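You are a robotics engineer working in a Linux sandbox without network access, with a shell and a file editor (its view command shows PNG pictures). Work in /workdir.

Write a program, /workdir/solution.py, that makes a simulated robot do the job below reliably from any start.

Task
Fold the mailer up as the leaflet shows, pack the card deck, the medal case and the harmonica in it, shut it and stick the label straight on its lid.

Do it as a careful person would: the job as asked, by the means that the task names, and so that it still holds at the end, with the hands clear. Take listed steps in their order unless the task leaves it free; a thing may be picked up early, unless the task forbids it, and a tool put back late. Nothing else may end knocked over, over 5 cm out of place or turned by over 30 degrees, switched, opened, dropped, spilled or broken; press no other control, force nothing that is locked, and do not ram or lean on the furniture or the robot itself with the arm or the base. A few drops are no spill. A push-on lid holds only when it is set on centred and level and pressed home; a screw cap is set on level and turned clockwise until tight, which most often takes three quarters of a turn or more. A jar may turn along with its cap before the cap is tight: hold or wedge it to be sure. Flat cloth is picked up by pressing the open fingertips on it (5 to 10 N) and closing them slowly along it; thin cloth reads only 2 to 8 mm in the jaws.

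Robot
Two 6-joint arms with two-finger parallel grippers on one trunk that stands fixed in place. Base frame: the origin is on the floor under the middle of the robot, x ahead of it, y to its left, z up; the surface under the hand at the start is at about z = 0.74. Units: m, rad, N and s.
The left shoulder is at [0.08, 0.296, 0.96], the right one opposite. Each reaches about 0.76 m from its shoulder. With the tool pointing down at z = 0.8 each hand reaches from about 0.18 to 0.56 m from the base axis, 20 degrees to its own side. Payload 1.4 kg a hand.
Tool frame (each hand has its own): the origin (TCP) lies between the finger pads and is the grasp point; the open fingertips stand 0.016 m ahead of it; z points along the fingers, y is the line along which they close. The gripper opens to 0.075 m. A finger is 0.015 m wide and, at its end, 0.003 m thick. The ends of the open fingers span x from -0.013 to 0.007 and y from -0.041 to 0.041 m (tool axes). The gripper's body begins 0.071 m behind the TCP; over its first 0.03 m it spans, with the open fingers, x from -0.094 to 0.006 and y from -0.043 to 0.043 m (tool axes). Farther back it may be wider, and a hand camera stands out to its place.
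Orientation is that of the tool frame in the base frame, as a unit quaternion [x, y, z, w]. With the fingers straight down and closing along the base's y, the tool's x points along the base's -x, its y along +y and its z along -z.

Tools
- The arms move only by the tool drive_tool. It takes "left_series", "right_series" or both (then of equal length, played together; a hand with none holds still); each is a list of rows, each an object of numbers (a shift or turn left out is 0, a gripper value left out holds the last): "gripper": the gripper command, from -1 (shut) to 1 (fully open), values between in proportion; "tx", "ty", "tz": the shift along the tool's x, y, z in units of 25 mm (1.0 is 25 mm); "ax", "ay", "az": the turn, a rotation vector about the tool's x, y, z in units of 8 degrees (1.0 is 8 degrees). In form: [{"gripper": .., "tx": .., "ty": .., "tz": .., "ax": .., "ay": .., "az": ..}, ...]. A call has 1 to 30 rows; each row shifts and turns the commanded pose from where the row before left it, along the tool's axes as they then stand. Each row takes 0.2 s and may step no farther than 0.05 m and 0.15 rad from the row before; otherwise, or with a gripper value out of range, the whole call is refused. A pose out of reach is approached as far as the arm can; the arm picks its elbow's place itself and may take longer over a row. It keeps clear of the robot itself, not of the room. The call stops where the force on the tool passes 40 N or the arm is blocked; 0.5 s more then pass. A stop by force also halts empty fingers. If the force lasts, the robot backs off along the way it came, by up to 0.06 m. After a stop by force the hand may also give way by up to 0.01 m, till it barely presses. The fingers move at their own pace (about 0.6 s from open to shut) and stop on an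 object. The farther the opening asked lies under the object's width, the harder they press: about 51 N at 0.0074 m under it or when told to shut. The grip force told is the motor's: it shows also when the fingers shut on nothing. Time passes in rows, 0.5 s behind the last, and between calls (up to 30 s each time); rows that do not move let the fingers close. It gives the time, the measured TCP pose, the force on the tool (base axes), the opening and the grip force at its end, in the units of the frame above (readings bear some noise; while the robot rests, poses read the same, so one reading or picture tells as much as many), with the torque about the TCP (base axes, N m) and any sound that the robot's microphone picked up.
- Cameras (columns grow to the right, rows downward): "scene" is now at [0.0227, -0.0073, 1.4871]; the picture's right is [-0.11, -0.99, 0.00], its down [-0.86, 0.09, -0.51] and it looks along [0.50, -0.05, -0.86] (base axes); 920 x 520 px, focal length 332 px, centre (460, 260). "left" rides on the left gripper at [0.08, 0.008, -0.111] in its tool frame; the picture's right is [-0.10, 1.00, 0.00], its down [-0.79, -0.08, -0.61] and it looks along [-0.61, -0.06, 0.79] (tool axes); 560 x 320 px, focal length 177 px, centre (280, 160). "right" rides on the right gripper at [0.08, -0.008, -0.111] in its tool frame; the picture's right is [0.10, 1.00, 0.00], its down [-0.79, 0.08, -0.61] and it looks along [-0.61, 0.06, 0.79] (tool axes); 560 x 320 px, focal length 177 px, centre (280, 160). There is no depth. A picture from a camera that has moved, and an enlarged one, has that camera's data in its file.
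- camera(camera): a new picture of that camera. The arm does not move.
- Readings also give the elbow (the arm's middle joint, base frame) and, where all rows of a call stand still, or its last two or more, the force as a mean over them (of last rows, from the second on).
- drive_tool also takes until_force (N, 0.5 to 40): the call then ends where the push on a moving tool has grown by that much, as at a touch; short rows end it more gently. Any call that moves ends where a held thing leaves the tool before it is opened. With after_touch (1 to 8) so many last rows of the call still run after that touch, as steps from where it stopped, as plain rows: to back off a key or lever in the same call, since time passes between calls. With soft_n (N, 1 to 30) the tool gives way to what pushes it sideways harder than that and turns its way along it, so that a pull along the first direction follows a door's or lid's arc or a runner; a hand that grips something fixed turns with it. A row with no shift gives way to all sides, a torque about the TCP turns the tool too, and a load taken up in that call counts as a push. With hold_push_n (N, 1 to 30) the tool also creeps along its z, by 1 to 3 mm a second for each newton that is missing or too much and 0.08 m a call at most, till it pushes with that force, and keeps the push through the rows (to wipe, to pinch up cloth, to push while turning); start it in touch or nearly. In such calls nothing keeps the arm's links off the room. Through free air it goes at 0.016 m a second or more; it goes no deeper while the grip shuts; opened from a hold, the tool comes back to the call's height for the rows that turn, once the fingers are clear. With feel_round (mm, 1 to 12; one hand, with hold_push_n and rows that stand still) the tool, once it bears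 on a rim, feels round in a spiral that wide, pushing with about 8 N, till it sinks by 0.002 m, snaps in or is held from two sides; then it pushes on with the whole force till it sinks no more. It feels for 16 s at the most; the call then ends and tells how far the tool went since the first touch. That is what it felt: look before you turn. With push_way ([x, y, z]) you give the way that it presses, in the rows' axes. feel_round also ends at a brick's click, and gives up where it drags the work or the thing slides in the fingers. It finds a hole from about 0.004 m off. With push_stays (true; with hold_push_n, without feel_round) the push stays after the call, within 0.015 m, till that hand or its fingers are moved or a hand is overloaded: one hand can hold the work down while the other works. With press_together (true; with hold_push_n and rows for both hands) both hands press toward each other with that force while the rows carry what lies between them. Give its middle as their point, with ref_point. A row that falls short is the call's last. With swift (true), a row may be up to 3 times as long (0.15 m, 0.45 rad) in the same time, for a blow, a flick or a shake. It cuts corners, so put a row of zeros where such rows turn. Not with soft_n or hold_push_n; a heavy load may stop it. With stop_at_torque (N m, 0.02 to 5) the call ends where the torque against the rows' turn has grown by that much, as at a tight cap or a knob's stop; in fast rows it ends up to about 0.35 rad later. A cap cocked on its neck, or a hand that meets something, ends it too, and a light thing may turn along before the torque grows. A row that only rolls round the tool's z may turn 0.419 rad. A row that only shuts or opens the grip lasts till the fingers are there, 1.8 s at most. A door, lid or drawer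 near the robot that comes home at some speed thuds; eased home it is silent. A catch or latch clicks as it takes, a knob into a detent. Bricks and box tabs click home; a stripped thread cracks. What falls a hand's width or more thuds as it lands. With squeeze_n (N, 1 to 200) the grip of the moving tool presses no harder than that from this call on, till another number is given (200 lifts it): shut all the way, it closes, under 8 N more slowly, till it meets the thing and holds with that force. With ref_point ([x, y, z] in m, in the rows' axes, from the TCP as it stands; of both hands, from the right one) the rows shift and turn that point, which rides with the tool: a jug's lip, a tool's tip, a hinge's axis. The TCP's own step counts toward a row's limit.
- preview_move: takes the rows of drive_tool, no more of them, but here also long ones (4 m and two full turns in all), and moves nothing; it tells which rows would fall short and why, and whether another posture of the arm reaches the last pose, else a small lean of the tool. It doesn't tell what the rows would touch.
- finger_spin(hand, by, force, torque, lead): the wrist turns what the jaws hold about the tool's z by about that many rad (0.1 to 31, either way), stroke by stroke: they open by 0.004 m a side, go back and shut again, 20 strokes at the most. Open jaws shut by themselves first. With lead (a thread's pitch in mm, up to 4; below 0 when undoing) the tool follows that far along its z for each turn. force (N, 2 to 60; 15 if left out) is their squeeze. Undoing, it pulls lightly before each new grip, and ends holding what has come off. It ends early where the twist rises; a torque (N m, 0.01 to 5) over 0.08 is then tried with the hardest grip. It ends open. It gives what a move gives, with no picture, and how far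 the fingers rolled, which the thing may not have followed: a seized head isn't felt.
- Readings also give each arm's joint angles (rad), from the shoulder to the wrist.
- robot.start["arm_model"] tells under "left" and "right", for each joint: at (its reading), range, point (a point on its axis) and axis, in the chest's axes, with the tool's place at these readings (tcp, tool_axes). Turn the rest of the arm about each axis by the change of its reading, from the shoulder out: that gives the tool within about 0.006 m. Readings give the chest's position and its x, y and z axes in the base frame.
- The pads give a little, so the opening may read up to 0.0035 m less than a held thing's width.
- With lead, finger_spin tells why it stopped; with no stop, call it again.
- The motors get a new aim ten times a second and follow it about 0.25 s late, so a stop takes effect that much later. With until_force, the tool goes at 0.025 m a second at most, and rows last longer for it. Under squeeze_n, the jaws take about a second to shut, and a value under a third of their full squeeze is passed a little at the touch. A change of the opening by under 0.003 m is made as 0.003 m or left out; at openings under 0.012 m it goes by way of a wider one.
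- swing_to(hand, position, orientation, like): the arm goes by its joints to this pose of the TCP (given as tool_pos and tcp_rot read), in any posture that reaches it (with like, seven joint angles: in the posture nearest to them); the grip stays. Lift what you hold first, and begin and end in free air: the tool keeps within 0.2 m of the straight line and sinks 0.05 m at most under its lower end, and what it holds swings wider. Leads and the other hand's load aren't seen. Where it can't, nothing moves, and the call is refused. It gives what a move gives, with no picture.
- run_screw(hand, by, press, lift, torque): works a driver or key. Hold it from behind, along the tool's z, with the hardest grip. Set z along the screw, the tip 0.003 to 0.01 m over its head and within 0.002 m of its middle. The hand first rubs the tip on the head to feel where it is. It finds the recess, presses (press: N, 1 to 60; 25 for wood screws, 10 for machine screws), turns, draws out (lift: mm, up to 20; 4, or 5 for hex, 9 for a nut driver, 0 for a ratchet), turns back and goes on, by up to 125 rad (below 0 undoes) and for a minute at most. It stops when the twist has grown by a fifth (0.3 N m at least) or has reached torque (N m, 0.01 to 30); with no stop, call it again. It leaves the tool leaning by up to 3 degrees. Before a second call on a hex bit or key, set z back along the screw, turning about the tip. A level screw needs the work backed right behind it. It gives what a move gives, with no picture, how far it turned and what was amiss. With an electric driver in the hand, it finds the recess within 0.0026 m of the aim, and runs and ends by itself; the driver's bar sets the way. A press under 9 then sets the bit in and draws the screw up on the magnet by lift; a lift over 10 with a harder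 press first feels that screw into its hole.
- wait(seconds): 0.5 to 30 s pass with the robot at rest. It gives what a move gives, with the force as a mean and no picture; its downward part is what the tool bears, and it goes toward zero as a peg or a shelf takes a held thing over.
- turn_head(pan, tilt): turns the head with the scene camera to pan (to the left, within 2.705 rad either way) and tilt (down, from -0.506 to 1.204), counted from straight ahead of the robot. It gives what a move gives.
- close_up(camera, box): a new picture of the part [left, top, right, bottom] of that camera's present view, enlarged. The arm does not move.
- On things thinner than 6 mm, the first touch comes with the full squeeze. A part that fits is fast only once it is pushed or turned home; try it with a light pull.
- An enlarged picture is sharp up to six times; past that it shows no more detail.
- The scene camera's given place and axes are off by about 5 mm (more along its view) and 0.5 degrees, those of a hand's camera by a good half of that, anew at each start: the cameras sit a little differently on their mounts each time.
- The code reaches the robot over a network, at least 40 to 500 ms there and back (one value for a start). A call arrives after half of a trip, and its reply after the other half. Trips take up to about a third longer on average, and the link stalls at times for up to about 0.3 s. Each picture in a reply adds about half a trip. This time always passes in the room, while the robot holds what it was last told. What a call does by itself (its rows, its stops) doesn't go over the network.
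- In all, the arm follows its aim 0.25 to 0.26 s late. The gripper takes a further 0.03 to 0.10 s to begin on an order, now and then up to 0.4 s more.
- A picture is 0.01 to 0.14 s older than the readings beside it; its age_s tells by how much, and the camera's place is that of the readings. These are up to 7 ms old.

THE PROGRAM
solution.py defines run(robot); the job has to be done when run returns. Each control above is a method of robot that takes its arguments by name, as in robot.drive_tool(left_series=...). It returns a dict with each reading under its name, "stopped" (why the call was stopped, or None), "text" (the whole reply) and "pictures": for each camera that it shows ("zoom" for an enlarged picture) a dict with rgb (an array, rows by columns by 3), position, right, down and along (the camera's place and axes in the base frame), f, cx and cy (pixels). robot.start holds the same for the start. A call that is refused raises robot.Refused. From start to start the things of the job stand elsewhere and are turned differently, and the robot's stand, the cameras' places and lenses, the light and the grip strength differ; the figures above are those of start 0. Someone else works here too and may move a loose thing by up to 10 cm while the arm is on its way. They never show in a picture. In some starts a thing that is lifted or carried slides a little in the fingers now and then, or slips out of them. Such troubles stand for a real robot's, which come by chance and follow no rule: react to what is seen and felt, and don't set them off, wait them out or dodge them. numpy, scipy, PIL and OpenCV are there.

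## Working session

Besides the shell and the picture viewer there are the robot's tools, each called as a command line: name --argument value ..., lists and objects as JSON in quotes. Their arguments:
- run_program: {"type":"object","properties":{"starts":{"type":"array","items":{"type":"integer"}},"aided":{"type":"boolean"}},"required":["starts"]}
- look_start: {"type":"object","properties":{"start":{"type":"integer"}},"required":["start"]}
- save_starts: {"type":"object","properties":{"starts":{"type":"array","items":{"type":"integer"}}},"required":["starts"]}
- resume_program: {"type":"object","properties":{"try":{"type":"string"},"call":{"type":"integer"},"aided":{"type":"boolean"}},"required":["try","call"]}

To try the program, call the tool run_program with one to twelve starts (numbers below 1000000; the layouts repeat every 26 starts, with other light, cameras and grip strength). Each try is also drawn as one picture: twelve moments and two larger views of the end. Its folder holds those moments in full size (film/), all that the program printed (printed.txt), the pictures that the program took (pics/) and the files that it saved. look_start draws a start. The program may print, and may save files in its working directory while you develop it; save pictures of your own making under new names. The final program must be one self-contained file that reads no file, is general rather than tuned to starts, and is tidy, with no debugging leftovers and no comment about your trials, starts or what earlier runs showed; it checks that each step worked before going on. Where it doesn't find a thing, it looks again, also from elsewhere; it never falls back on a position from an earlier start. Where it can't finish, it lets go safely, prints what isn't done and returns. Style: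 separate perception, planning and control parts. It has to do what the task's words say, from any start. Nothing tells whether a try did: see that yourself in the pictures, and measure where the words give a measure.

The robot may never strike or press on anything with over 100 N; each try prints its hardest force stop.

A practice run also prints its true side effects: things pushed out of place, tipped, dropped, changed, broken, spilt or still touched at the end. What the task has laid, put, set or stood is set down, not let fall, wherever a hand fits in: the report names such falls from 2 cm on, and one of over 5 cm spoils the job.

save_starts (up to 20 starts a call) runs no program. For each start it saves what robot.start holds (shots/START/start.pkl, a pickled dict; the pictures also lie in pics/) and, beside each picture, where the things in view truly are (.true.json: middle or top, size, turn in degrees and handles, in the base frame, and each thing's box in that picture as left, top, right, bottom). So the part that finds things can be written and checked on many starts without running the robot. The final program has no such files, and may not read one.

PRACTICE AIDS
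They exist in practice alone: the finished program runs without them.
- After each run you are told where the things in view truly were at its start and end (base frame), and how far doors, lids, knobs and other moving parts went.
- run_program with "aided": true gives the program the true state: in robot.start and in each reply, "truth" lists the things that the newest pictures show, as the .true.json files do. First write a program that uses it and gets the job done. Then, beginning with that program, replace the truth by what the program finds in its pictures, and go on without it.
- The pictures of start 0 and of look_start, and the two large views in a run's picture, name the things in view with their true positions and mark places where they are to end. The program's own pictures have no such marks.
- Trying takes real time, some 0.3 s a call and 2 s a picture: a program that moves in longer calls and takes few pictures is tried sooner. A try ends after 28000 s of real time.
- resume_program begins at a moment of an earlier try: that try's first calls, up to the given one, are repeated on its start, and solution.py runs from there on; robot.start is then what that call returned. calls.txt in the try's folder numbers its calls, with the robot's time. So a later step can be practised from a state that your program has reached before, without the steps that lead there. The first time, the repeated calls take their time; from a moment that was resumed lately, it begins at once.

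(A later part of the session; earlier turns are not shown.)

```bash
cd /workdir; cat src/f_control.py src/g1_bench.py src/h_run.py
```

```text
# ======================================================================
# Control
# ======================================================================

class Setback(Exception):
    """A step did not go as planned."""


class Hand:
    """One arm's model, what it was last told and what it last read."""

    def __init__(self, start, side):
        self.side = side
        self.arm = Arm(start, side)
        self.barred = []
        self.read(start)
        self.adopt_reading()

    def read(self, reply):
        axes = Rotation.from_quat(reply[self.side + "_tcp_rot"]).as_matrix()
        self.read_pose = frame(axes, reply[self.side + "_tool_pos"])
        self.q = self.arm.solve(self.read_pose)[0]
        self.opening = reply[self.side + "_width"]

    def adopt_reading(self):
        self.command = self.read_pose
        self.aim = self.q
        self.lead = np.zeros(6)
        self.goal = Waypoint(self.pose[:3, :3], place(self.pose, TIP), opening=self.opening)

    @property
    def pose(self):
        return self.arm.true_tool(self.q)

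    def postures(self):
        """Joint angles and opening, as they are and as they are commanded."""
        return [(self.q, self.opening), (self.arm.solve(self.command)[0], self.opening)]

    def from_barred(self, q):
        """A margin (m) from the postures in which the robot has found the arm too near its body."""
        return np.min([0.05 * np.linalg.norm(q - barred, axis=-1) - 0.02 for barred in self.barred] + [1 + 0 * q[..., 0]], axis=0)

    def body_gap(self, q):
        centres, radii = self.arm.spheres(q, self.opening)
        return np.min(np.minimum(PLATFORM.distance(centres), TRUNK.distance(centres)) - radii)

    def here(self):
        """The goal without its force, at the place that the tool has got to."""
        return self.goal.slack(-self.miss())

    def miss(self):
        """From where the goal's tool point is to where it should be."""
        return self.goal.target - place(self.pose, self.goal.point)

    def force(self):
        """The force that the tool exerts, from how far the soft joints trail their command."""
        torques = JOINT_STIFFNESS * (self.arm.solve(self.command)[0] - self.q)
        J = self.arm.jacobian(self.q, self.goal.point)[:3]
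        weights = 1 / (JOINT_STIFFNESS * JOINT_LAG)
        return np.linalg.lstsq(J.T * weights[:, None], torques * weights, rcond=None)[0]

    def command_for(self, q, push):
        """The tool pose to command for the next joint aim: ahead of it by the joints' friction."""
        self.lead = np.clip(self.lead + 2 * (q - self.aim), -JOINT_LAG, JOINT_LAG)
        self.aim = q
        return self.arm.tool(q + push + self.lead)

    def motor_aims(self, waypoints):
        """Joint angles at the waypoints, and what is added to them to exert the waypoints' forces."""
        q, _ = self.arm.reach(np.array([w.pose for w in waypoints]))
        J = [self.arm.jacobian(angles, w.point)[:3] for angles, w in zip(q, waypoints)]
        return q, np.array([j.T @ w.force for j, w in zip(J, waypoints)]) / JOINT_STIFFNESS


class Controller:
    """Turns waypoints into rows for the robot."""

    def __init__(self, robot):
        self.robot = robot
        self.hands = {side: Hand(robot.start, side) for side in SIDES}
        self.settings = {}
        self.clicks = 0

    def take(self, reply):
        self.clicks += sum(line.count("click") for line in reply["text"].splitlines() if line.startswith("heard"))
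        for hand in self.hands.values():
            hand.read(reply)
        return reply

    def wait(self, seconds):
        self.take(self.robot.wait(seconds=seconds))

    def follow(self, pace=0.008, **paths):
        """Lead each named hand through its waypoints; `pace` is the longest step (m) in 0.2 s."""
        count = max(len(path) for path in paths.values())
        fine = {side: [] for side in paths}
        for i in range(count):
            legs = {}
            for side, path in paths.items():
                begin = fine[side][-1] if fine[side] else self.hands[side].goal
                legs[side] = (begin, path[min(i, len(path) - 1)])
            steps = max(self.steps_for(side, *leg, pace) for side, leg in legs.items())
            for side, (begin, end) in legs.items():
                fine[side] += [begin.toward(end, (k + 1) / steps) for k in range(steps)]
        self.play({side: (*self.hands[side].motor_aims(path), path) for side, path in fine.items()})

    def steps_for(self, side, begin, end, pace):
        hand = self.hands[side]
        q, push = hand.motor_aims([begin, end])
        first, last = hand.arm.tool(q + push)
        length = np.linalg.norm(last[:3, 3] - first[:3, 3])
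        turn = np.linalg.norm(rotation_vector(first[:3, :3].T @ last[:3, :3]))
        return max(1, int(np.ceil(max(length / pace, turn / min(0.12, 10 * pace)))))

    def play(self, plans):
        """Send joint aims (angles, additions for force, waypoints) to the robot."""
        for side, (q, _, _) in plans.items():
            if self.hands[side].body_gap(q) < min(0.002, self.hands[side].body_gap(self.hands[side].q) - 0.003):
                raise Setback(f"the {side} arm would meet the robot's body")
        rows = {side: [] for side in plans}
        for aims in zip(*(zip(*plan) for plan in plans.values())):
            hands = [self.hands[side] for side in plans]
            commands = [hand.command_for(q, push) for hand, (q, push, _) in zip(hands, aims)]
            steps = [inverse(hand.command) @ command for hand, command in zip(hands, commands)]
            parts = 1 + int(max(max(np.linalg.norm(step[:3, 3]) / 0.048, np.linalg.norm(rotation_vector(step[:3, :3])) / 0.145)
                                for step in steps))
            if len(rows[hands[0].side]) + parts > 30:
                self.send(rows)
                rows = {side: [] for side in plans}
            for hand, command, step, (_, _, goal) in zip(hands, commands, steps, aims):
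                rows[hand.side] += self.rows_for(step, parts, goal.opening)
                hand.command = command
                hand.goal = goal.but(opening=hand.goal.opening if goal.opening is None else goal.opening)
        self.send(rows)

    def send(self, rows):
        reply = self.take(self.robot.drive_tool(**{side + "_series": rows[side] for side in rows}, **self.settings))
        self.settings = {}
        trouble = reply["stopped"] and "a move was stopped: " + reply["stopped"]
        for side in rows:
            if not trouble and side + " hand out of reach" in reply["text"] and not self.confirm(side):
                trouble = f"the {side} hand does not get there"
                if "the robot's body" in reply["text"]:
                    self.hands[side].barred.append(self.hands[side].aim)
        if trouble:
            for side in rows:
                self.hands[side].adopt_reading()
            raise Setback(trouble)

    @staticmethod
    def rows_for(step, parts, opening):
        turn = rotation_vector(step[:3, :3]) / parts
        rows = []
        for k in range(parts):
            shift = rotation(-k * turn) @ step[:3, 3] / parts
            values = np.r_[shift / 0.025, np.degrees(turn) / 8]
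            rows.append(dict(zip(("tx", "ty", "tz", "ax", "ay", "az"), map(float, values))))
            if opening is not None:
                rows[-1]["gripper"] = float(np.clip(2 * opening / WIDE_OPEN - 1, -1, 1))
        return rows

    def move(self, side, *path, pace=0.008):
        self.follow(pace, **{side: list(path)})

    def glide(self, side, joints, end):
        """Go through free air along straight lines between joint angles, ending at the waypoint `end`."""
        q = [joints[0]]
        for a, b in zip(joints[:-1], joints[1:]):
            steps = int(np.ceil(np.abs((b - a) / [0.08, 0.08, 0.1, 0.14, 0.14, 0.14]).max() + 1e-9))
            q += list(np.linspace(a, b, steps + 1)[1:])
        q = np.array(q[1:])
        self.play({side: (q, 0 * q, [end] * len(q))})

    def confirm(self, side):
        """Restate the command in absolute terms, as the robot alters rows that come too near itself."""
        command = self.hands[side].command
        try:
            self.take(self.robot.swing_to(hand=side, position=command[:3, 3].tolist(),
                                          orientation=Rotation.from_matrix(command[:3, :3]).as_quat().tolist()))
        except self.robot.Refused:
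            return False
        return True

    def grip(self, side, force):
        """Shut the jaws on a thing, pressing no harder than `force` (N)."""
        self.settings = {"squeeze_n": force}
        self.move(side, *[self.hands[side].goal.but(opening=0)] * 6)


# ======================================================================
# The job: moves and looks that all steps share
# ======================================================================

class Bench:
    """The robot at its table: control, cameras and the picture of the room that they share."""

    def __init__(self, robot):
        self.robot = robot
        self.control = Controller(robot)
        self.hands = self.control.hands
        self.eyes = Eyes(robot, self.hands)
        self.room = Room(self.hands)
        self.tipped = 0
        self.label = None
        self.stations = None
        self.packed = []
        self.lost = None

    @property
    def mailer(self):
        return self.room.mailer

    def travel(self, side, waypoint, margin=0.02, skip=(), exact=True):
        """Take a hand through free air to a waypoint."""
        hand = self.hands[side]
        q, slack = hand.arm.reach(waypoint.pose)
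        opening = max(hand.opening, waypoint.opening or 0)
        routes = (self.room.route(side, hand.aim, q, opening, gap, skip) for gap in (margin, margin / 2, 0.002))
        route = next(filter(None, routes), None) if slack > -0.02 else None
        if route is None:
            raise Setback(f"the {side} hand has no clear way")
        self.control.glide(side, route, waypoint)
        if exact:
            self.control.confirm(side)

    def park(self, side, spot=(0.25, 0.33, 0.92)):
        hand, spot = self.hands[side], np.array(spot) * [1, -SIGN[side], 1]
        parked = Waypoint(poking(hand.arm, spot, 10), spot)
        if not np.allclose(hand.goal.pose, parked.pose, atol=0.002):
            self.travel(side, parked, exact=False)

    def measure(self, expected, hands, slid):
        """The shape that fits new pictures best, and the share of the card that it gets wrong."""
        expected = {"base": (0, 0.1), **expected}
        guess = self.mailer.folded({name: angle for name, (angle, _) in expected.items()})
        spread = np.r_[slid, slid, 500 * slid, [expected.get(name, (0, 3))[1] for name in CREASES]]
        corners = np.concatenate([place(T, PANELS[name].corners) for name, T in guess.frames().items()])
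        views = [self.eyes.close_up(corners, 0.02 + 2 * slid)] + [self.eyes.from_hand(side) for side in hands]
        return fit_mailer(views, guess, spread, self.mailer)

    def look(self, expected=None, hands=(), slid=0.004):
        """Measure the mailer anew; `expected` gives an angle and its spread for creases that may have changed."""
        mailer, wrong = self.measure(expected or {}, hands, slid)
        if wrong > 0.22:
            raise Setback("the mailer does not lie as it should")
        self.room.mailer, self.tipped = mailer.folded({"base": 0}), mailer.angles["base"]

    def press(self, side, waypoint):
        self.travel(side, waypoint.drawn_back(0.04 + 0.1 * np.sin(np.radians(self.tipped))))
        self.control.move(side, waypoint.slack(), waypoint, pace=0.012)

    def release(self, side, pace=0.012):
        """Take a pressing hand off."""
        here = self.hands[side].here()
        self.control.move(side, here.but(0.003 * EZ), here.drawn_back(0.04), pace=pace)

    def pinch(self, opening=0.03, **grips):
        """Shut the jaws of one or both hands on the card."""
        for side, waypoint in grips.items():
            self.travel(side, waypoint.drawn_back(0.045, opening=opening))
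        self.control.follow(0.012, **{side: [w.slack(opening=opening)] + [w.slack(opening=0)] * 4 for side, w in grips.items()})
        if any(not 0.0007 < self.hands[side].opening < 0.006 for side in grips):
            raise Setback("the jaws have missed the card")

    def let_go(self, *sides, opening=0.03):
        self.control.settings = {"squeeze_n": 200}
        places = {side: self.hands[side].here() for side in sides}
        self.control.follow(0.012, **{side: [w] + [w.but(opening=opening)] * 2 for side, w in places.items()})
        self.control.follow(0.012, **{side: [w.drawn_back(0.05, opening=opening)] for side, w in places.items()})

    def stand_back(self):
        """Let go of whatever the hands hold or press on, and park them."""
        for side, hand in self.hands.items():
            hand.arm.load = NO_LOAD
            if self.room.clearance(side, hand.q, hand.opening, skip=["arm", "body"]) < 0.025:
                with suppress(Setback):
                    self.let_go(side, opening=min(hand.opening + 0.015, WIDE_OPEN))
        for side in (*SIDES, *SIDES):
            with suppress(Setback):
                self.park(side)


# ======================================================================
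# The job: its steps
# ======================================================================

def side_creases(side):
    return ["front wall", "back wall"] + [side + part for part in (" front ear", " back ear", *ROLL)]


# Each step goes on from whatever state the mailer is in; the creases are those that it may leave changed.
STEPS = (("find the mailer", find_mailer, None),
         ("calibrate the left arm", lambda bench: calibrate(bench, "left"), None),
         ("calibrate the right arm", lambda bench: calibrate(bench, "right"), None),
         ("make room for the mailer", clear_ground, None),
         ("lay the blank ready", lay_blank, None),
         ("fold the long walls", fold_long_walls, ["base", "front wall", "back wall", "lid"]),
         ("fold the right side", lambda bench: fold_side(bench, "right"), side_creases("right")),
         ("fold the left side", lambda bench: fold_side(bench, "left"), side_creases("left")),
         ("pack the items", pack, ["lid"]),
         ("shut the lid", shut_lid, ["lid", "tuck flap", *WINGS]),
         ("stick the label on", stick_label, ["lid"]),
         ("press the label down", press_label, ["lid"]))
TRIES = 5


def recover(bench, creases):
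    """After a setback: take the hands away and see anew how the mailer and a lost item lie."""
    bench.stand_back()
    if creases:
        find_mailer_again(bench, creases)
    if bench.lost:
        lost, bench.lost = bench.lost, None
        with suppress(Setback):
            find_things(bench, [lost])


def carry_out(bench, step, creases):
    """Try a step till it works; gives what stood in its way the last time, or None."""
    trouble = None
    for _ in range(TRIES):
        try:
            if trouble:
                recover(bench, creases)
            step(bench)
            return None
        except (Setback, bench.robot.Refused) as setback:
            trouble = str(setback)
    return trouble


def run(robot):
    bench = Bench(robot)
    for number, (name, step, creases) in enumerate(STEPS):
        trouble = carry_out(bench, step, creases)
        if trouble:
            bench.stand_back()
            print(f"Stopped, as {trouble}. Not done: " + "; ".join(name for name, _, _ in STEPS[number:]) + ".")
            return
    print("The mailer is folded, packed, shut and labelled.")
```

```bash
cd /workdir; cat src/g2_survey.py src/g3_items.py src/g6_label.py
```

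```text
# ======================================================================
# The job: finding things and calibrating
# ======================================================================

LOOKOUTS = ((0.22, 0.41, 1.01), (0.33, 0.17, 1.0), (0.4, 0.42, 0.96), (0.23, 0.24, 1.0))
FLAT = [0.3] * len(CREASES)


def look_out(bench, lookout):
    for side in SIDES:
        bench.park(side, lookout)
    return bench.eyes.overview()


def measure_blank(bench, rough):
    view = bench.eyes.close_up(place(rough.pose, OUTLINE), 0.03)
    bench.room.mailer, wrong = fit_mailer([view], rough, np.r_[0.01, 0.01, 2.4, FLAT], rough)
    return view, wrong


def find_mailer(bench):
    """Find the table and the flat blank on it, and set the head's camera right by the blank."""
    bench.control.take(bench.robot.turn_head(pan=0, tilt=1.05))
    for lookout in LOOKOUTS:
        view = look_out(bench, lookout)
        bench.room.table, depth = find_table(view)
        rough, score = find_blank(view)
        depth = max(depth, place(rough.pose, OUTLINE)[:, 0].max() + 0.02)
        right, left = np.percentile(bench.room.table.corners[:, 1], [0, 100])
        bench.room.blocks.update({"leaflet": Block((depth + 0.1, 0, TABLE_Z), 0, (0.2, 2, 0.5)),
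                                  "left end": Block((0.5, max(left, 0.5) + 0.12, TABLE_Z), 0, (2, 0.2, 2)),
                                  "right end": Block((0.5, min(right, -0.5) - 0.15, TABLE_Z), 0, (2, 0.2, 0.2))})
        if score > 0.45:
            view, wrong = measure_blank(bench, rough)
            if locate_camera(view, bench.mailer, np.repeat([0.006, 0.009], 3)) is not None:
                bench.eyes.scene_correction = view.pose @ inverse(view.stated)
                return
    raise Setback("the mailer is not to be seen")


def find_mailer_again(bench, creases):
    """With the hands away, look for the mailer ever farther from where and how it should be."""
    def near(mailer, spread, slid):
        bench.room.mailer = mailer
        return bench.measure({name: (mailer.angles[name], spread) for name in creases}, (), slid)

    look_out(bench, LOOKOUTS[0])
    guess, fits = bench.mailer, []
    for spread, slid in ((20, 0.015), (30, 0.03), (20, 0.06), (45, 0.03), (30, 0.08), (45, 0.05)):
        fits.append(near(guess, spread, slid))
        for narrowed in (slid / 3, 0.004):
            fits.append(near(min(fits, key=lambda fit: fit[1])[0], spread, narrowed))
        mailer, wrong = min(fits, key=lambda fit: fit[1])
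        if wrong < 0.05:
            break
    bench.room.mailer = mailer
    bench.look({name: (mailer.angles[name], 5) for name in creases})


def calibrate(bench, side):
    """Learn an arm's errors from what its camera sees of the flat blank."""
    hand, eyes, blank = bench.hands[side], bench.eyes, bench.mailer
    sightings = []
    for q in plan_sightings(bench.room, side, eyes.mounts[side], 9):
        pose = hand.arm.true_tool(q)
        bench.travel(side, Waypoint(pose[:3, :3], place(pose, TIP), opening=WIDE_OPEN), 0.05, exact=False)
        view = eyes.from_hand(side)
        information = locate_camera(view, blank, np.repeat([0.015, 0.05] if len(sightings) < 3 else [0.01, 0.025], 3))
        if information is not None:
            sightings.append((hand.q, view.pose, information))
            hand.arm.errors, misfits = fit_arm(hand.arm, eyes.mounts[side], sightings)
    bench.park(side, LOOKOUTS[0])
    measure_blank(bench, find_blank(eyes.overview())[0])
    moved = np.abs(bench.mailer.pose - blank.pose)
    if moved[:2, 3].max() > 0.002 or moved[0, :2].max() > 0.01:
        raise Setback("the mailer has moved")
    if len(sightings) < 6 or np.median(misfits) > 2.5:
        raise Setback(f"the {side} hand's camera does not agree with its arm")


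def sight_thing(bench, name, view, middle, half):
    """Note where an item or the label lies, if the view shows it well enough."""
    room = bench.room
    if name == "label":
        label, score = find_feeder(view, middle, half)
        if score > 0.5:
            bench.label, room.blocks["feeder"] = label, feeder_under(label)
        return score > 0.5
    others = [block for other, block in room.blocks.items() if other != name and other in (*ITEMS, "feeder")]
    item, score = find_item(view, name, middle, half, hidden_by(view, room.mailer, others))
    if score > 0.55:
        known = room.blocks.get(name, item)
        room.blocks[name] = Block(item.centre, known.yaw + wrap(item.yaw - known.yaw, 180), item.size)
    return score > 0.55


def find_things(bench, names):
    """Look for things all over the table, with the arms here and there, till each one has been seen."""
    missing = list(names)
    for lookout in LOOKOUTS:
        view = look_out(bench, lookout)
        for name in list(missing):
            if sight_thing(bench, name, view, (0.47, 0), (0.33, 0.68)):
                middle = bench.label[:3, 3] if name == "label" else bench.room.blocks[name].centre
                if sight_thing(bench, name, bench.eyes.close_up(middle, 0.11), middle, (0.03, 0.03)):
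                    missing.remove(name)
        if not missing:
            return
    raise Setback("not to be seen: " + ", ".join(missing))


# ======================================================================
# The job: moving the items and laying the blank ready
# ======================================================================

def holding(pose, opening):
    return Waypoint(pose[:3, :3], place(pose, PAD), PAD, opening)


def holds(hand, item):
    return abs(hand.opening - item.size[1]) < 0.007


def draw_item(bench, name):
    """Drag an item that cannot be grasped to where it can, with a fingertip on its top."""
    item = bench.room.blocks[name]
    side = "left" if item.centre[1] > 0 else "right"
    shift = plan_drawing(bench.room, name)
    spot = place(item.pose, [0.015 * np.sign(shift @ item.pose[:3, 0]), 0, item.size[2] / 2])
    touches = [Touch(spot + shift * share, -EZ, -4 * EZ + 2 * unit(shift) * (share > 0), bench.mailer) for share in np.linspace(0, 1, 6)]
    del bench.room.blocks[name]
    path, _ = plan_pokes(bench.room, side, touches, 3)
    bench.room.blocks[name] = item
    if path is None:
        raise Setback(f"the {name} is out of reach")
    bench.press(side, path[0])
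    bench.control.move(side, *path, pace=0.01)
    bench.release(side)
    find_things(bench, [name])


def pick_up(bench, name, places, costs, lift, skip):
    """Take an item, in a way that suits one of some places for it; gives the hand, the grasp and the place."""
    room, control = bench.room, bench.control
    for _ in range(6):
        side, grasp, goal, margin = plan_transfer(room, name, places, costs, lift, skip)
        if margin < 0.001:
            draw_item(bench, name)
            continue
        item, hand = room.blocks[name], bench.hands[side]
        bench.park(OTHER[side])
        bench.travel(side, holding(item.pose @ grasp, WIDE_OPEN).but(0.04 * EZ))
        if not sight_thing(bench, name, bench.eyes.from_hand(side), item.centre, (0.11, 0.11)):
            find_things(bench, [name])
            continue
        seen = room.blocks[name]
        if np.linalg.norm(seen.centre - item.centre) > 0.015 or abs(seen.yaw - item.yaw) > 12:
            continue
        down = holding(seen.pose @ grasp, WIDE_OPEN)
        control.move(side, down.but(0.025 * EZ), down)
        control.grip(side, 12)
        if holds(hand, item):
            return side, grasp, goal
        bench.let_go(side, opening=WIDE_OPEN)
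    raise Setback(f"the {name} cannot be picked up")


def set_down(bench, side, item, grasp, goal, lift):
    hand, control, down = bench.hands[side], bench.control, holding(goal @ grasp, 0)
    control.move(side, hand.here().but(0.03 * EZ))
    bench.travel(side, down.but(lift * EZ), 0.012)
    control.move(side, down.but(0.01 * EZ), pace=0.012)
    control.move(side, down, down.but(force=-2 * EZ), pace=0.005)
    if not holds(hand, item):
        raise Setback("an item has slipped")
    hand.arm.load, control.settings, loose = NO_LOAD, {"squeeze_n": 200}, down.but(opening=item.size[1] + 0.012)
    control.move(side, *[loose.but(force=-EZ)] * 3, loose.but(lift * EZ), pace=0.012)


def move_item(bench, name, places, costs, lift=0.035, skip=()):
    """Carry an item to the best of some places and set it down there; if that fails, put it back."""
    side, grasp, goal = pick_up(bench, name, places, costs, lift, skip)
    hand, item = bench.hands[side], bench.room.blocks.pop(name)
    x, y = item.size[:2] / 2 - 0.01
    hand.arm.load = capsule_spheres([(5, *place(inverse(grasp), [[-x, v, 0], [x, v, 0]]), 0.012) for v in (-y, y)])
    try:
        set_down(bench, side, item, grasp, goal, lift)
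    except Setback:
        bench.lost, goal = name, item.pose
        if holds(hand, item):
            set_down(bench, side, item, grasp, goal, 0.035)
        else:
            goal = level(*hand.pose[:2, 3], item.yaw, item.centre[2])
        raise
    finally:
        bench.room.blocks[name] = Block(goal[:3, 3], yaw_of(goal), item.size)


def clear_ground(bench):
    """Choose where the mailer is to be folded, and move the items that lie in its way."""
    room = bench.room
    find_things(bench, ["label", *ITEMS])
    bench.stations, covered = plan_stations(room)
    swept = [place(stage.pose, spots_on(PANELS, 0.01)) for stage in plan_slide(room, bench.mailer, bench.stations["walls"])]
    ground = Ground(np.concatenate([covered, *swept]))
    for name in ITEMS:
        if ground.gap(room.blocks[name].pose, room.blocks[name].size) < 0.02:
            move_item(bench, name, *parking_places(room, name, ground), skip=bench.mailer.lying())


def drag_along(bench, tracks, force=8):
    """Press two fingertips on the card and lead them along their tracks."""
    paths = {}
    for side, track in tracks.items():
        pulls = 0.55 * force * unit(np.diff(track, axis=0, prepend=track[:1]))
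        paths[side] = [Waypoint(poking(bench.hands[side].arm, spot), spot, TIP, 0, pull - force * EZ)
                       for spot, pull in zip(track, pulls)]
    for side in SIDES:
        bench.park(side)
    for side, path in paths.items():
        bench.travel(side, path[0].slack(0.025 * EZ))
    bench.control.follow(**{side: [path[0].slack(), path[0]] for side, path in paths.items()})
    bench.control.follow(0.012, **paths)
    bench.control.follow(**{side: [path[-1].but(force=-force * EZ), path[-1].slack(), path[-1].slack(0.04 * EZ)]
                            for side, path in paths.items()})


def lay_blank(bench):
    """Drag the flat blank to where its long walls are folded."""
    goal = bench.stations["walls"]
    for _ in range(14):
        measure_blank(bench, find_blank(look_out(bench, LOOKOUTS[0]))[0])
        if is_near(bench.mailer, goal):
            return
        tracks = plan_drag(bench.room, plan_slide(bench.room, bench.mailer, goal))
        if tracks is None:
            break
        drag_along(bench, tracks)
    raise Setback("the blank cannot be dragged into place")


# ======================================================================
# The job: the label
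# ======================================================================

def shift_shut_box(bench, goal):
    """Slide the shut box between a fingertip of each hand."""
    stages, paths = stages_to(bench.mailer, goal), {}
    for side, sign in SIGN.items():
        touches = [Touch(box.point(sign * 0.1, 0, 0.04), box.way(-sign, 0, 0), 5 * box.way(-sign, 0, 0), box) for box in stages]
        paths[side], _ = plan_pokes(bench.room, side, touches, 3)
        if paths[side] is None:
            raise Setback("the box cannot be shifted")
    for side, path in paths.items():
        bench.travel(side, path[0].slack(-0.004 * path[0].force + 0.01 * EZ))
    bench.control.follow(**{side: [path[0].slack(-0.001 * path[0].force), *path, path[-1].slack(),
                                   path[-1].slack(-0.004 * path[-1].force + 0.02 * EZ)] for side, path in paths.items()})
    bench.room.mailer = stages[-1]
    bench.stand_back()
    bench.look(slid=0.008)


def take_label(bench, grip, bend):
    for _ in range(4):
        label = bench.label
        bench.travel("right", label_taking(label, grip, bend)[0][0].but(0.015 * EZ), 0.012)
        if not sight_thing(bench, "label", bench.eyes.from_hand("right"), label[:3, 3], (0.03, 0.03)):
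            find_things(bench, ["label"])
        elif np.abs(bench.label - label)[:2, 3].max() < 0.012:
            closing, peeling = label_taking(bench.label, grip, bend)
            bench.control.move("right", *closing, pace=0.006)
            bench.control.move("right", *peeling)
            return
    raise Setback("the label is not to be seen from the hand")


def label_on_lid(bench):
    """The label's frame in that of its place on the lid, or None if it is not seen there."""
    goal = bench.mailer.pose @ LABEL_ON_LID
    view = bench.eyes.close_up(goal[:3, 3], 0.1)
    label, score = find_label(view, goal, (0.04, 0.04), np.arange(-30, 31, 3), view.card | view.table)
    return inverse(goal) @ label if score > 0.6 else None


def stick_label(bench):
    """The label clings to the fingers, so the left hand pins it to the lid before they let go."""
    if label_on_lid(bench) is not None:
        return
    grip, taking_bend, laying_bend, box = plan_label(bench.room, bench.label)
    if box is not bench.mailer:
        shift_shut_box(bench, box)
    laying, leaving = label_laying(bench.mailer, grip, laying_bend)
    pin, _ = plan_pokes(bench.room, "left", label_dabs(bench.mailer, [(-0.01, 0.028)], 6), 2,
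                        postures_on(bench.hands["right"], laying[-1:] + leaving, 4))
    if pin is None:
        raise Setback("the label cannot be pinned")
    take_label(bench, grip, taking_bend)
    bench.travel("right", laying[0].but(0.02 * EZ))
    bench.control.move("right", *laying, pace=0.005)
    bench.press("left", pin[1])
    bench.control.move("right", *leaving, pace=0.005)
    bench.release("left")
    bench.stand_back()
    if label_on_lid(bench) is None:
        raise Setback("the label is not on the lid")


def press_label(bench):
    """Press the whole label down, from its far end to its near one."""
    label = label_on_lid(bench)
    if label is None:
        raise Setback("the label is not on the lid")
    grid = [(x * (-1) ** k, y, 0) for k, y in enumerate(np.linspace(0.036, -0.036, 5)) for x in (-0.024, 0, 0.024)]
    path, _ = plan_pokes(bench.room, "right", label_dabs(bench.mailer, place(label, grid)[:, :2]), 2)
    if path is None:
        raise Setback("the label is out of reach")
    bench.travel("right", path[0].but(0.015 * EZ))
    bench.control.move("right", *[w for k, w in enumerate(path) for _ in range(1 + (k % 3 == 1))], pace=0.012)
    bench.release("right")
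    bench.stand_back()
```

```bash
cd /workdir; cat src/g4_walls.py src/g5_lid.py
```

```text
# ======================================================================
# The job: folding the walls
# ======================================================================

def back_off(bench, side, path, out, share=0.7):
    """Let a flap spring back slowly, by going back along its stroke."""
    back = [w.slack() for w in path[::-1]][:int(share * len(path)):2]
    bench.control.move(side, *back, back[-1].but(0.03 * out + 0.03 * EZ), pace=0.02)


def flick_up(bench, side, crease, push):
    """Feel for the table and for a flat flap's edge, and bend the flap so that a finger fits under it."""
    control, hand, path = bench.control, bench.hands[side], flick(bench.mailer, crease, push)
    first, out = path[0].slack(), -unit(path[0].force)
    bench.travel(side, first.but(0.009 * out + 0.014 * EZ))
    control.move(side, first.but(0.009 * out), first.but(0.009 * out, force=-3 * EZ), pace=0.006)
    offset = -hand.miss()[2] * EZ
    control.move(side, *[first.but(offset, force=path[0].force - down * EZ) for down in (3, 0.5)], pace=0.006)
    offset -= out * np.clip(hand.miss() @ out, -0.01, 0.01)
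    control.move(side, *[w.but(offset) for w in path[1:]], pace=0.012)
    control.move(side, path[-3].slack(offset), path[-3].slack(0.03 * out + 0.02 * EZ), pace=0.015)


def go_under(bench, side, path, out):
    """Bring a finger under a raised edge and go along a stroke from there."""
    bench.travel(side, path[0].slack(0.025 * out + 0.004 * EZ))
    bench.control.move(side, path[0].slack(0.01 * out), path[0].slack())
    if -bench.hands[side].miss() @ out > 0.012:
        bench.control.move(side, path[0].slack(0.03 * out + 0.01 * EZ))
        raise Setback("a finger does not get under the card")
    bench.control.move(side, *path, pace=0.013)


def hold_down(bench, side, spots, force, shapes, stroke, opening=0):
    """Press the card down at one of some spots, clear of the mailer's shapes and of the other hand's stroke.

    If the other hand holds the card now, it lets go only after this one has taken over."""
    spots, partner = place(bench.mailer.pose, [(x, y, CARD / 2) for x, y in spots]), bench.hands[OTHER[side]]
    taking_over = bool(partner.goal.force.any())
    others = postures_on(partner, stroke) + partner.postures() * taking_over
    hold, margin = plan_hold(bench.room, side, spots, some(shapes, 10), others, force, opening)
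    if opening and margin < 0.004:
        hold, margin = plan_hold(bench.room, side, spots, some(shapes, 10), others, force, 0)
    if hold is None:
        raise Setback("the mailer cannot be held down")
    if not taking_over:
        bench.park(partner.side)
    bench.press(side, hold)
    if taking_over:
        bench.release(partner.side)


def free_wing(bench, height):
    """Flick the left wing off the table till it rests at least so high."""
    mailer, hand = bench.mailer, bench.hands["right"]
    if edge_height(mailer, "back wall") > height:
        return
    hold_down(bench, "right", [(-0.03, 0.03), (-0.025, 0.015), (-0.02, 0)], 18, raising(mailer)[:11], flick(mailer, "back wall", 7))
    bench.control.move("right", hand.goal.but(force=hand.goal.force + mailer.way(0, 1, 0) * 2.5))
    for attempt in range(8):
        flick_up(bench, "left", "back wall", (7, 8, 6)[attempt % 3])
        bench.look({"back wall": (10, 8), "lid": (2, 4)}, ["left"])
        if edge_height(bench.mailer, "back wall") > 0.012:
            return bench.release("right")
    raise Setback("the back wall does not come off the table")


def lift_front_wall(bench):
    """The front wall is too stiff to be flicked: it is held down while the rest is rocked up, and then let go."""
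    for attempt in range(4):
        if bench.mailer.angles["front wall"] > 10:
            return
        free_wing(bench, 0.012 + 0.006 * attempt)
        mailer, out = bench.mailer, bench.mailer.way(0, 1, 0)
        shapes = rocking(mailer)
        path = wing_lift(shapes, "front wall")
        hold_down(bench, "right", [(x, -0.098) for x in (-0.03, 0, 0.03)], 16, shapes, path)
        bench.room.mailer = shapes[0]
        go_under(bench, "left", path, out)
        back_off(bench, "left", path, out)
        bench.room.mailer = mailer.on_front_wall(28)
        bench.park("left")
        bench.release("right", 0.004)
        bench.room.mailer = mailer
        bench.look({"base": (4, 5), "front wall": (18, 8), "back wall": (mailer.angles["back wall"], 8)}, ["right"], 0.007)
    raise Setback("the front wall does not lift")


def lift_back_wall(bench):
    for attempt in range(4):
        if bench.mailer.angles["back wall"] > 20:
            return
        free_wing(bench, 0.012 + 0.006 * attempt)
        shapes, out = raising(bench.mailer), bench.mailer.way(0, 1, 0)
        path = wing_lift(shapes, "back wall")
        hold_down(bench, "right", [(x, y) for x in (-0.02, 0.02) for y in (-0.025, -0.005)], 18, shapes, path)
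        go_under(bench, "left", path, out)
        back_off(bench, "left", path, out)
        bench.look({"back wall": (25, 18), "front wall": (bench.mailer.angles["front wall"], 6)}, ["left"])
        bench.release("right")
    raise Setback("the back wall does not lift")


def fold_wall_over(bench, wall, spots, opening):
    """One hand shoves the wall over while the other holds the mailer down at one of some spots."""
    side, mailer, out = WALL_HANDS[wall], bench.mailer, bench.mailer.way(*PANELS[wall].outward)
    if mailer.angles[wall] > 65:
        return
    shapes = [mailer.folded({wall: angle}) for angle in np.linspace(mailer.angles[wall], 142, 10)]
    hold_down(bench, OTHER[side], spots, 19, shapes, wall_overfold(mailer, wall), opening)
    if bench.tipped > 3:
        bench.look({name: (mailer.angles[name], 6) for name in ("front wall", "back wall", "lid")}, slid=0.008)
    for _ in range(3):
        path = wall_overfold(bench.mailer, wall)
        go_under(bench, side, path, out)
        bench.control.wait(20)
        back_off(bench, side, path, out)
        bench.look({wall: (80, 15), **({"lid": (5, 8)} if wall == "back wall" else {})}, [side], 0.008)
        if bench.mailer.angles[wall] > 65:
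            return
    raise Setback(f"the {wall} does not stay up")


def fold_long_walls(bench):
    """Till its back wall is up, the mailer would tip over onto its lid; so the hands hold it down by turns."""
    lift_front_wall(bench)
    lift_back_wall(bench)
    fold_wall_over(bench, "front wall", [(x, y) for x in (-0.02, 0) for y in (0.03, 0.045)], 0)
    fold_wall_over(bench, "back wall", [(0.18, 0), (0.195, 0), (0.21, 0), (0.19, 0.015)], 0.06)
    for side, hand in bench.hands.items():
        if hand.goal.force.any():
            bench.release(side)


def slide_box(bench, sides, goal):
    """Take the box by its front wall, with the first of some hands that can, and slide it to a goal; gives the hand."""
    bench.stand_back()
    bench.look({wall: (bench.mailer.angles[wall], 6) for wall in WALL_HANDS}, slid=0.01)
    stages = stages_to(bench.mailer.folded({"front wall": 88}), goal)
    side, tilt = plan_box_grip(bench.room, sides, stages)
    bench.pinch(**{side: wall_pinch(bench.mailer, side, tilt=tilt)})
    bench.control.move(side, *[wall_pinch(stage, side, tilt=tilt) for stage in stages], pace=0.012)
    bench.room.mailer = stages[-1]
    return side


def hold_box_at(bench, side, goal):
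    """Bring the box to a goal and hold it down there by its front wall."""
    if slide_box(bench, [side, OTHER[side]], goal) != side:
        bench.let_go(OTHER[side])
        slide_box(bench, [side], goal)
    bench.control.move(side, bench.hands[side].goal.but(force=-15 * EZ), pace=0.012)
    bench.look({"front wall": (88, 6)}, slid=0.008)


def fold_ear(bench, side, ear):
    for _ in range(3):
        if bench.mailer.angles[ear] > 76:
            return
        path, _ = plan_pokes(bench.room, side, ear_touches(bench.mailer, ear))
        if path is None:
            break
        back, out = -path[0].axes[:, 2], bench.mailer.way(SIGN[side], 0, 0)
        bench.travel(side, stand_off(bench.room, side, path[0], [0.03 * back + 0.01 * EZ, 0.025 * (out + EZ), 0.015 * back, 0.01 * out]))
        bench.control.move(side, *path, pace=0.01)
        bench.control.wait(10)
        easing = [w.slack() for w in path[:len(path) // 3 - 1:-2]]
        bench.control.move(side, *easing, easing[-1].drawn_back(0.03).but(0.02 * EZ), pace=0.015)
        bench.look({ear: (80, 20), "back wall": (bench.mailer.angles["back wall"], 6)}, [side])
    if bench.mailer.angles[ear] <= 76:
        raise Setback(f"the {ear} does not stay in")


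def straighten_back_wall(bench, side):
    mailer, ear = bench.mailer, side + " back ear"
    bench.pinch(0.026, **{side: ear_pinch(mailer, side, mailer.angles["back wall"], mailer.angles[ear], 0)})
    bench.control.move(side, ear_pinch(mailer, side, 93, 92, 0).but(force=1.5 * mailer.way(0, -1, -1)), pace=0.01)
    bench.control.wait(10)
    bench.control.move(side, ear_pinch(mailer, side, 85, 88, 0))
    bench.let_go(side, opening=0.026)
    bench.look({"back wall": (85, 6), ear: (85, 8)}, [side])


def expect_side(side, angles, spreads):
    return {side + part: pair for part, pair in zip(ROLL, zip(angles, spreads))}


def roll_side(bench, side):
    """Lift a side and bend its top over the ears, so that it stays well bent when it springs back."""
    out, crease = bench.mailer.way(SIGN[side], 0, 0), side + " outer wall"
    for attempt in range(6):
        if roll_angle(bench.mailer, side) > 90 and bench.mailer.angles[side + " wall top"] > 35:
            return
        if edge_height(bench.mailer, crease) < 0.015 + 0.005 * attempt:
            flick_up(bench, side, crease, 4 + attempt % 3 / 2)
            bench.look(expect_side(side, (8, 3, 3), (8, 7, 7)), [side])
        if edge_height(bench.mailer, crease) > 0.01:
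            path = side_roll(bench.mailer, side)
            go_under(bench, side, path, out)
            bench.control.wait(12)
            last = path[-1].slack()
            bench.control.move(side, last, last.but(0.03 * EZ - 0.01 * out), last.but(0.11 * EZ), pace=0.015)
            bench.look(expect_side(side, (45, 45, 15), (18, 20, 12)), [side])
    raise Setback(f"the {side} side does not roll")


def lock_side(bench, side):
    """Close the rolled side round the ears and press its tabs home."""
    control, path = bench.control, side_clasp(bench.mailer, side)
    around, shut, palm = side_closing(bench.mailer, side)
    bench.travel(side, path[0].drawn_back(0.045))
    control.move(side, *path, around)
    control.move(side, *[shut] * 5, pace=0.004)
    control.grip(side, 4)
    control.move(side, *[palm.but(force=-force * EZ) for force in (8, 16, 24, 24)])
    control.settings, palm = {"squeeze_n": 200}, palm.but(opening=0.036)
    control.move(side, *[palm.but(force=-24 * EZ)] * 3, palm, palm.but(0.01 * EZ), palm.but(0.09 * EZ), pace=0.012)
    bench.look(expect_side(side, (85, 85, 85), (15, 15, 15)), [side])


def press_top(bench, side):
    press = top_press(bench.mailer, side)
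    bench.travel(side, press.but(0.02 * EZ))
    bench.control.move(side, press, *[press.but(force=-24 * EZ)] * 2, press, press.but(0.04 * EZ))


def side_closed(mailer, side):
    return mailer.angles[side + " outer wall"] > 80 and roll_angle(mailer, side) > 245


def fold_side(bench, side):
    """Fold in a side's two ears and roll its double wall over them, till its two tabs have clicked home."""
    if min(bench.mailer.angles[wall] for wall in WALL_HANDS) < 55:
        fold_long_walls(bench)
    hold_box_at(bench, OTHER[side], bench.stations[side])
    if roll_angle(bench.mailer, side) < 45:
        for ear in (" back ear", " front ear"):
            fold_ear(bench, side, side + ear)
        if bench.mailer.angles["back wall"] < 81:
            straighten_back_wall(bench, side)
        bench.control.clicks = 0
    for _ in range(3):
        if not side_closed(bench.mailer, side):
            roll_side(bench, side)
            lock_side(bench, side)
        if side_closed(bench.mailer, side):
            if bench.control.clicks < 2:
                press_top(bench, side)
            return bench.let_go(OTHER[side])
    raise Setback(f"the {side} side does not lock")


# ======================================================================
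# The job: packing and shutting the box
# ======================================================================

def place_box(bench):
    """Bring the open box to where it is packed and shut."""
    for _ in range(3):
        if is_near(bench.mailer, bench.stations["lid"], 0.012, 3):
            return
        bench.let_go(slide_box(bench, SIDES, bench.stations["lid"]))
        bench.look(slid=0.008)
    raise Setback("the box cannot be moved into place")


def pack(bench):
    place_box(bench)
    room = bench.room
    for name in [name for name in ITEMS if name not in bench.packed]:
        if not lies_in(bench.mailer, room.blocks[name]):
            below = sum(ITEMS[other][2] for other in bench.packed)
            way = (*packing_places(bench.mailer, room.blocks[name], below), 0.1 - below, ["base"])
            if plan_transfer(room, name, *way)[3] < 0.002:
                move_item(bench, name, *parking_places(room, name, ground_under(bench.mailer)))
            move_item(bench, name, *way)
        bench.packed.append(name)
        del room.blocks[name]
        bench.stand_back()
        bench.look({"lid": (bench.mailer.angles["lid"], 6)}, slid=0.008)


def bend_wings(bench):
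    """Each hand holds a wing, and they bend them in by turns."""
    paths = {side: wing_crank(bench.mailer, side) for side in SIDES}
    bench.pinch(0.024, **{side: path[0] for side, path in paths.items()})
    bench.control.follow(0.012, **{side: path[:1] for side, path in paths.items()})
    for side, path in paths.items():
        bench.control.move(side, *path, *path[-1:4:-1], pace=0.012)
    bench.room.mailer = bench.mailer.folded(dict.fromkeys(WINGS, 52))
    bench.let_go(*SIDES, opening=0.024)
    bench.look({**dict.fromkeys(WINGS, (52, 12)), "lid": (bench.mailer.angles["lid"], 6)}, SIDES)


def bend_tuck(bench):
    mailer, path = bench.mailer, tuck_crank(bench.mailer)
    bench.pinch(left=wall_pinch(mailer, "left"))
    bench.control.move("left", wall_pinch(mailer, "left", 10))
    bench.pinch(0.024, right=path[0])
    bench.control.move("right", *path, pace=0.012)
    bench.control.wait(10)
    bench.room.mailer = mailer.folded({"tuck flap": 62, "lid": -5})
    bench.control.move("right", tuck_crank(bench.mailer)[0], pace=0.012)
    bench.let_go("right", opening=0.024)
    bench.let_go("left")
    bench.look({"tuck flap": (65, 12), "lid": (-8, 8)}, ["right"])


def lower_lid(bench):
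    """Take the lid down till its wings are caught between the side walls."""
    control, paths = bench.control, {side: lid_carry(bench.mailer, side) for side in SIDES}
    for side, path in paths.items():
        bench.travel(side, path[0].drawn_back(0.035))
    control.follow(**{side: path[:9] for side, path in paths.items()})
    if max(np.linalg.norm(hand.miss()) for hand in bench.hands.values()) > 0.013:
        control.follow(**{side: [path[5].slack(), path[0], path[0].drawn_back(0.035)] for side, path in paths.items()})
        raise Setback("the lid does not come down")
    control.follow(**{side: path[9:] for side, path in paths.items()})
    control.wait(12)
    control.follow(**{side: [path[-2].slack(), *(path[-4].slack(out * bench.mailer.way(SIGN[side], 0, 0.5)) for out in (0, 0.012, 0.05))]
                      for side, path in paths.items()})
    bench.look({**dict.fromkeys(WINGS, (85, 14)), "tuck flap": (66, 8), "lid": (35, 12)}, SIDES, 0.006)


def hold_corner(bench):
    """Press the box down by a corner; gives the way by which the hand is to leave."""
    hold = corner_hold(bench.mailer)
    away = hold.slack(0.02 * EZ - 0.04 * bench.mailer.way(1, 0, 0))
    bench.travel("left", away)
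    bench.control.move("left", hold.slack(0.008 * EZ), hold.slack(), hold)
    return hold.slack(), away


def press_lid(bench, pressing):
    bench.control.move("right", *pressing, pace=0.006)
    bench.control.wait(3)
    bench.release("right")
    bench.stand_back()
    bench.look({"lid": (80, 15), "tuck flap": (80, 20)}, slid=0.008)


def tuck_in(bench):
    leading, pressing = tucking(bench.mailer)
    leaving = hold_corner(bench)
    bench.travel("right", leading[0].but(0.015 * EZ))
    bench.control.move("right", *leading, *pressing[:2], pace=0.006)
    bench.control.move("left", *leaving)
    press_lid(bench, pressing[2:])


def raise_lid(bench):
    path, front = lid_raising(bench.mailer), bench.mailer.way(0, -1, 0)
    leaving = hold_corner(bench)
    go_under(bench, "right", path, front)
    back_off(bench, "right", path, front, 0.5)
    bench.control.move("left", *leaving)
    bench.stand_back()
    bench.look({"lid": (38, 12), "tuck flap": (58, 12), **dict.fromkeys(WINGS, (85, 10))}, slid=0.008)


def shut_lid(bench):
    for _ in range(12):
        lid, tuck = bench.mailer.angles["lid"], bench.mailer.angles["tuck flap"]
        wings = min(bench.mailer.angles[wing] for wing in WINGS)
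        if lid > 85 and tuck > 78:
            return
        if lid < 20 and not is_near(bench.mailer, bench.stations["lid"], 0.025, 7):
            place_box(bench)
        elif lid > 55 and lid + tuck > 155:
            pressing = tucking(bench.mailer)[1]
            bench.travel("right", pressing[0].slack(0.015 * EZ))
            press_lid(bench, pressing)
        elif lid > 50:
            raise_lid(bench)
        elif wings < 35:
            bend_wings(bench)
        elif tuck < 40:
            bend_tuck(bench)
        elif wings < 75 or lid < 20:
            lower_lid(bench)
        else:
            tuck_in(bench)
    raise Setback("the lid does not shut")
```

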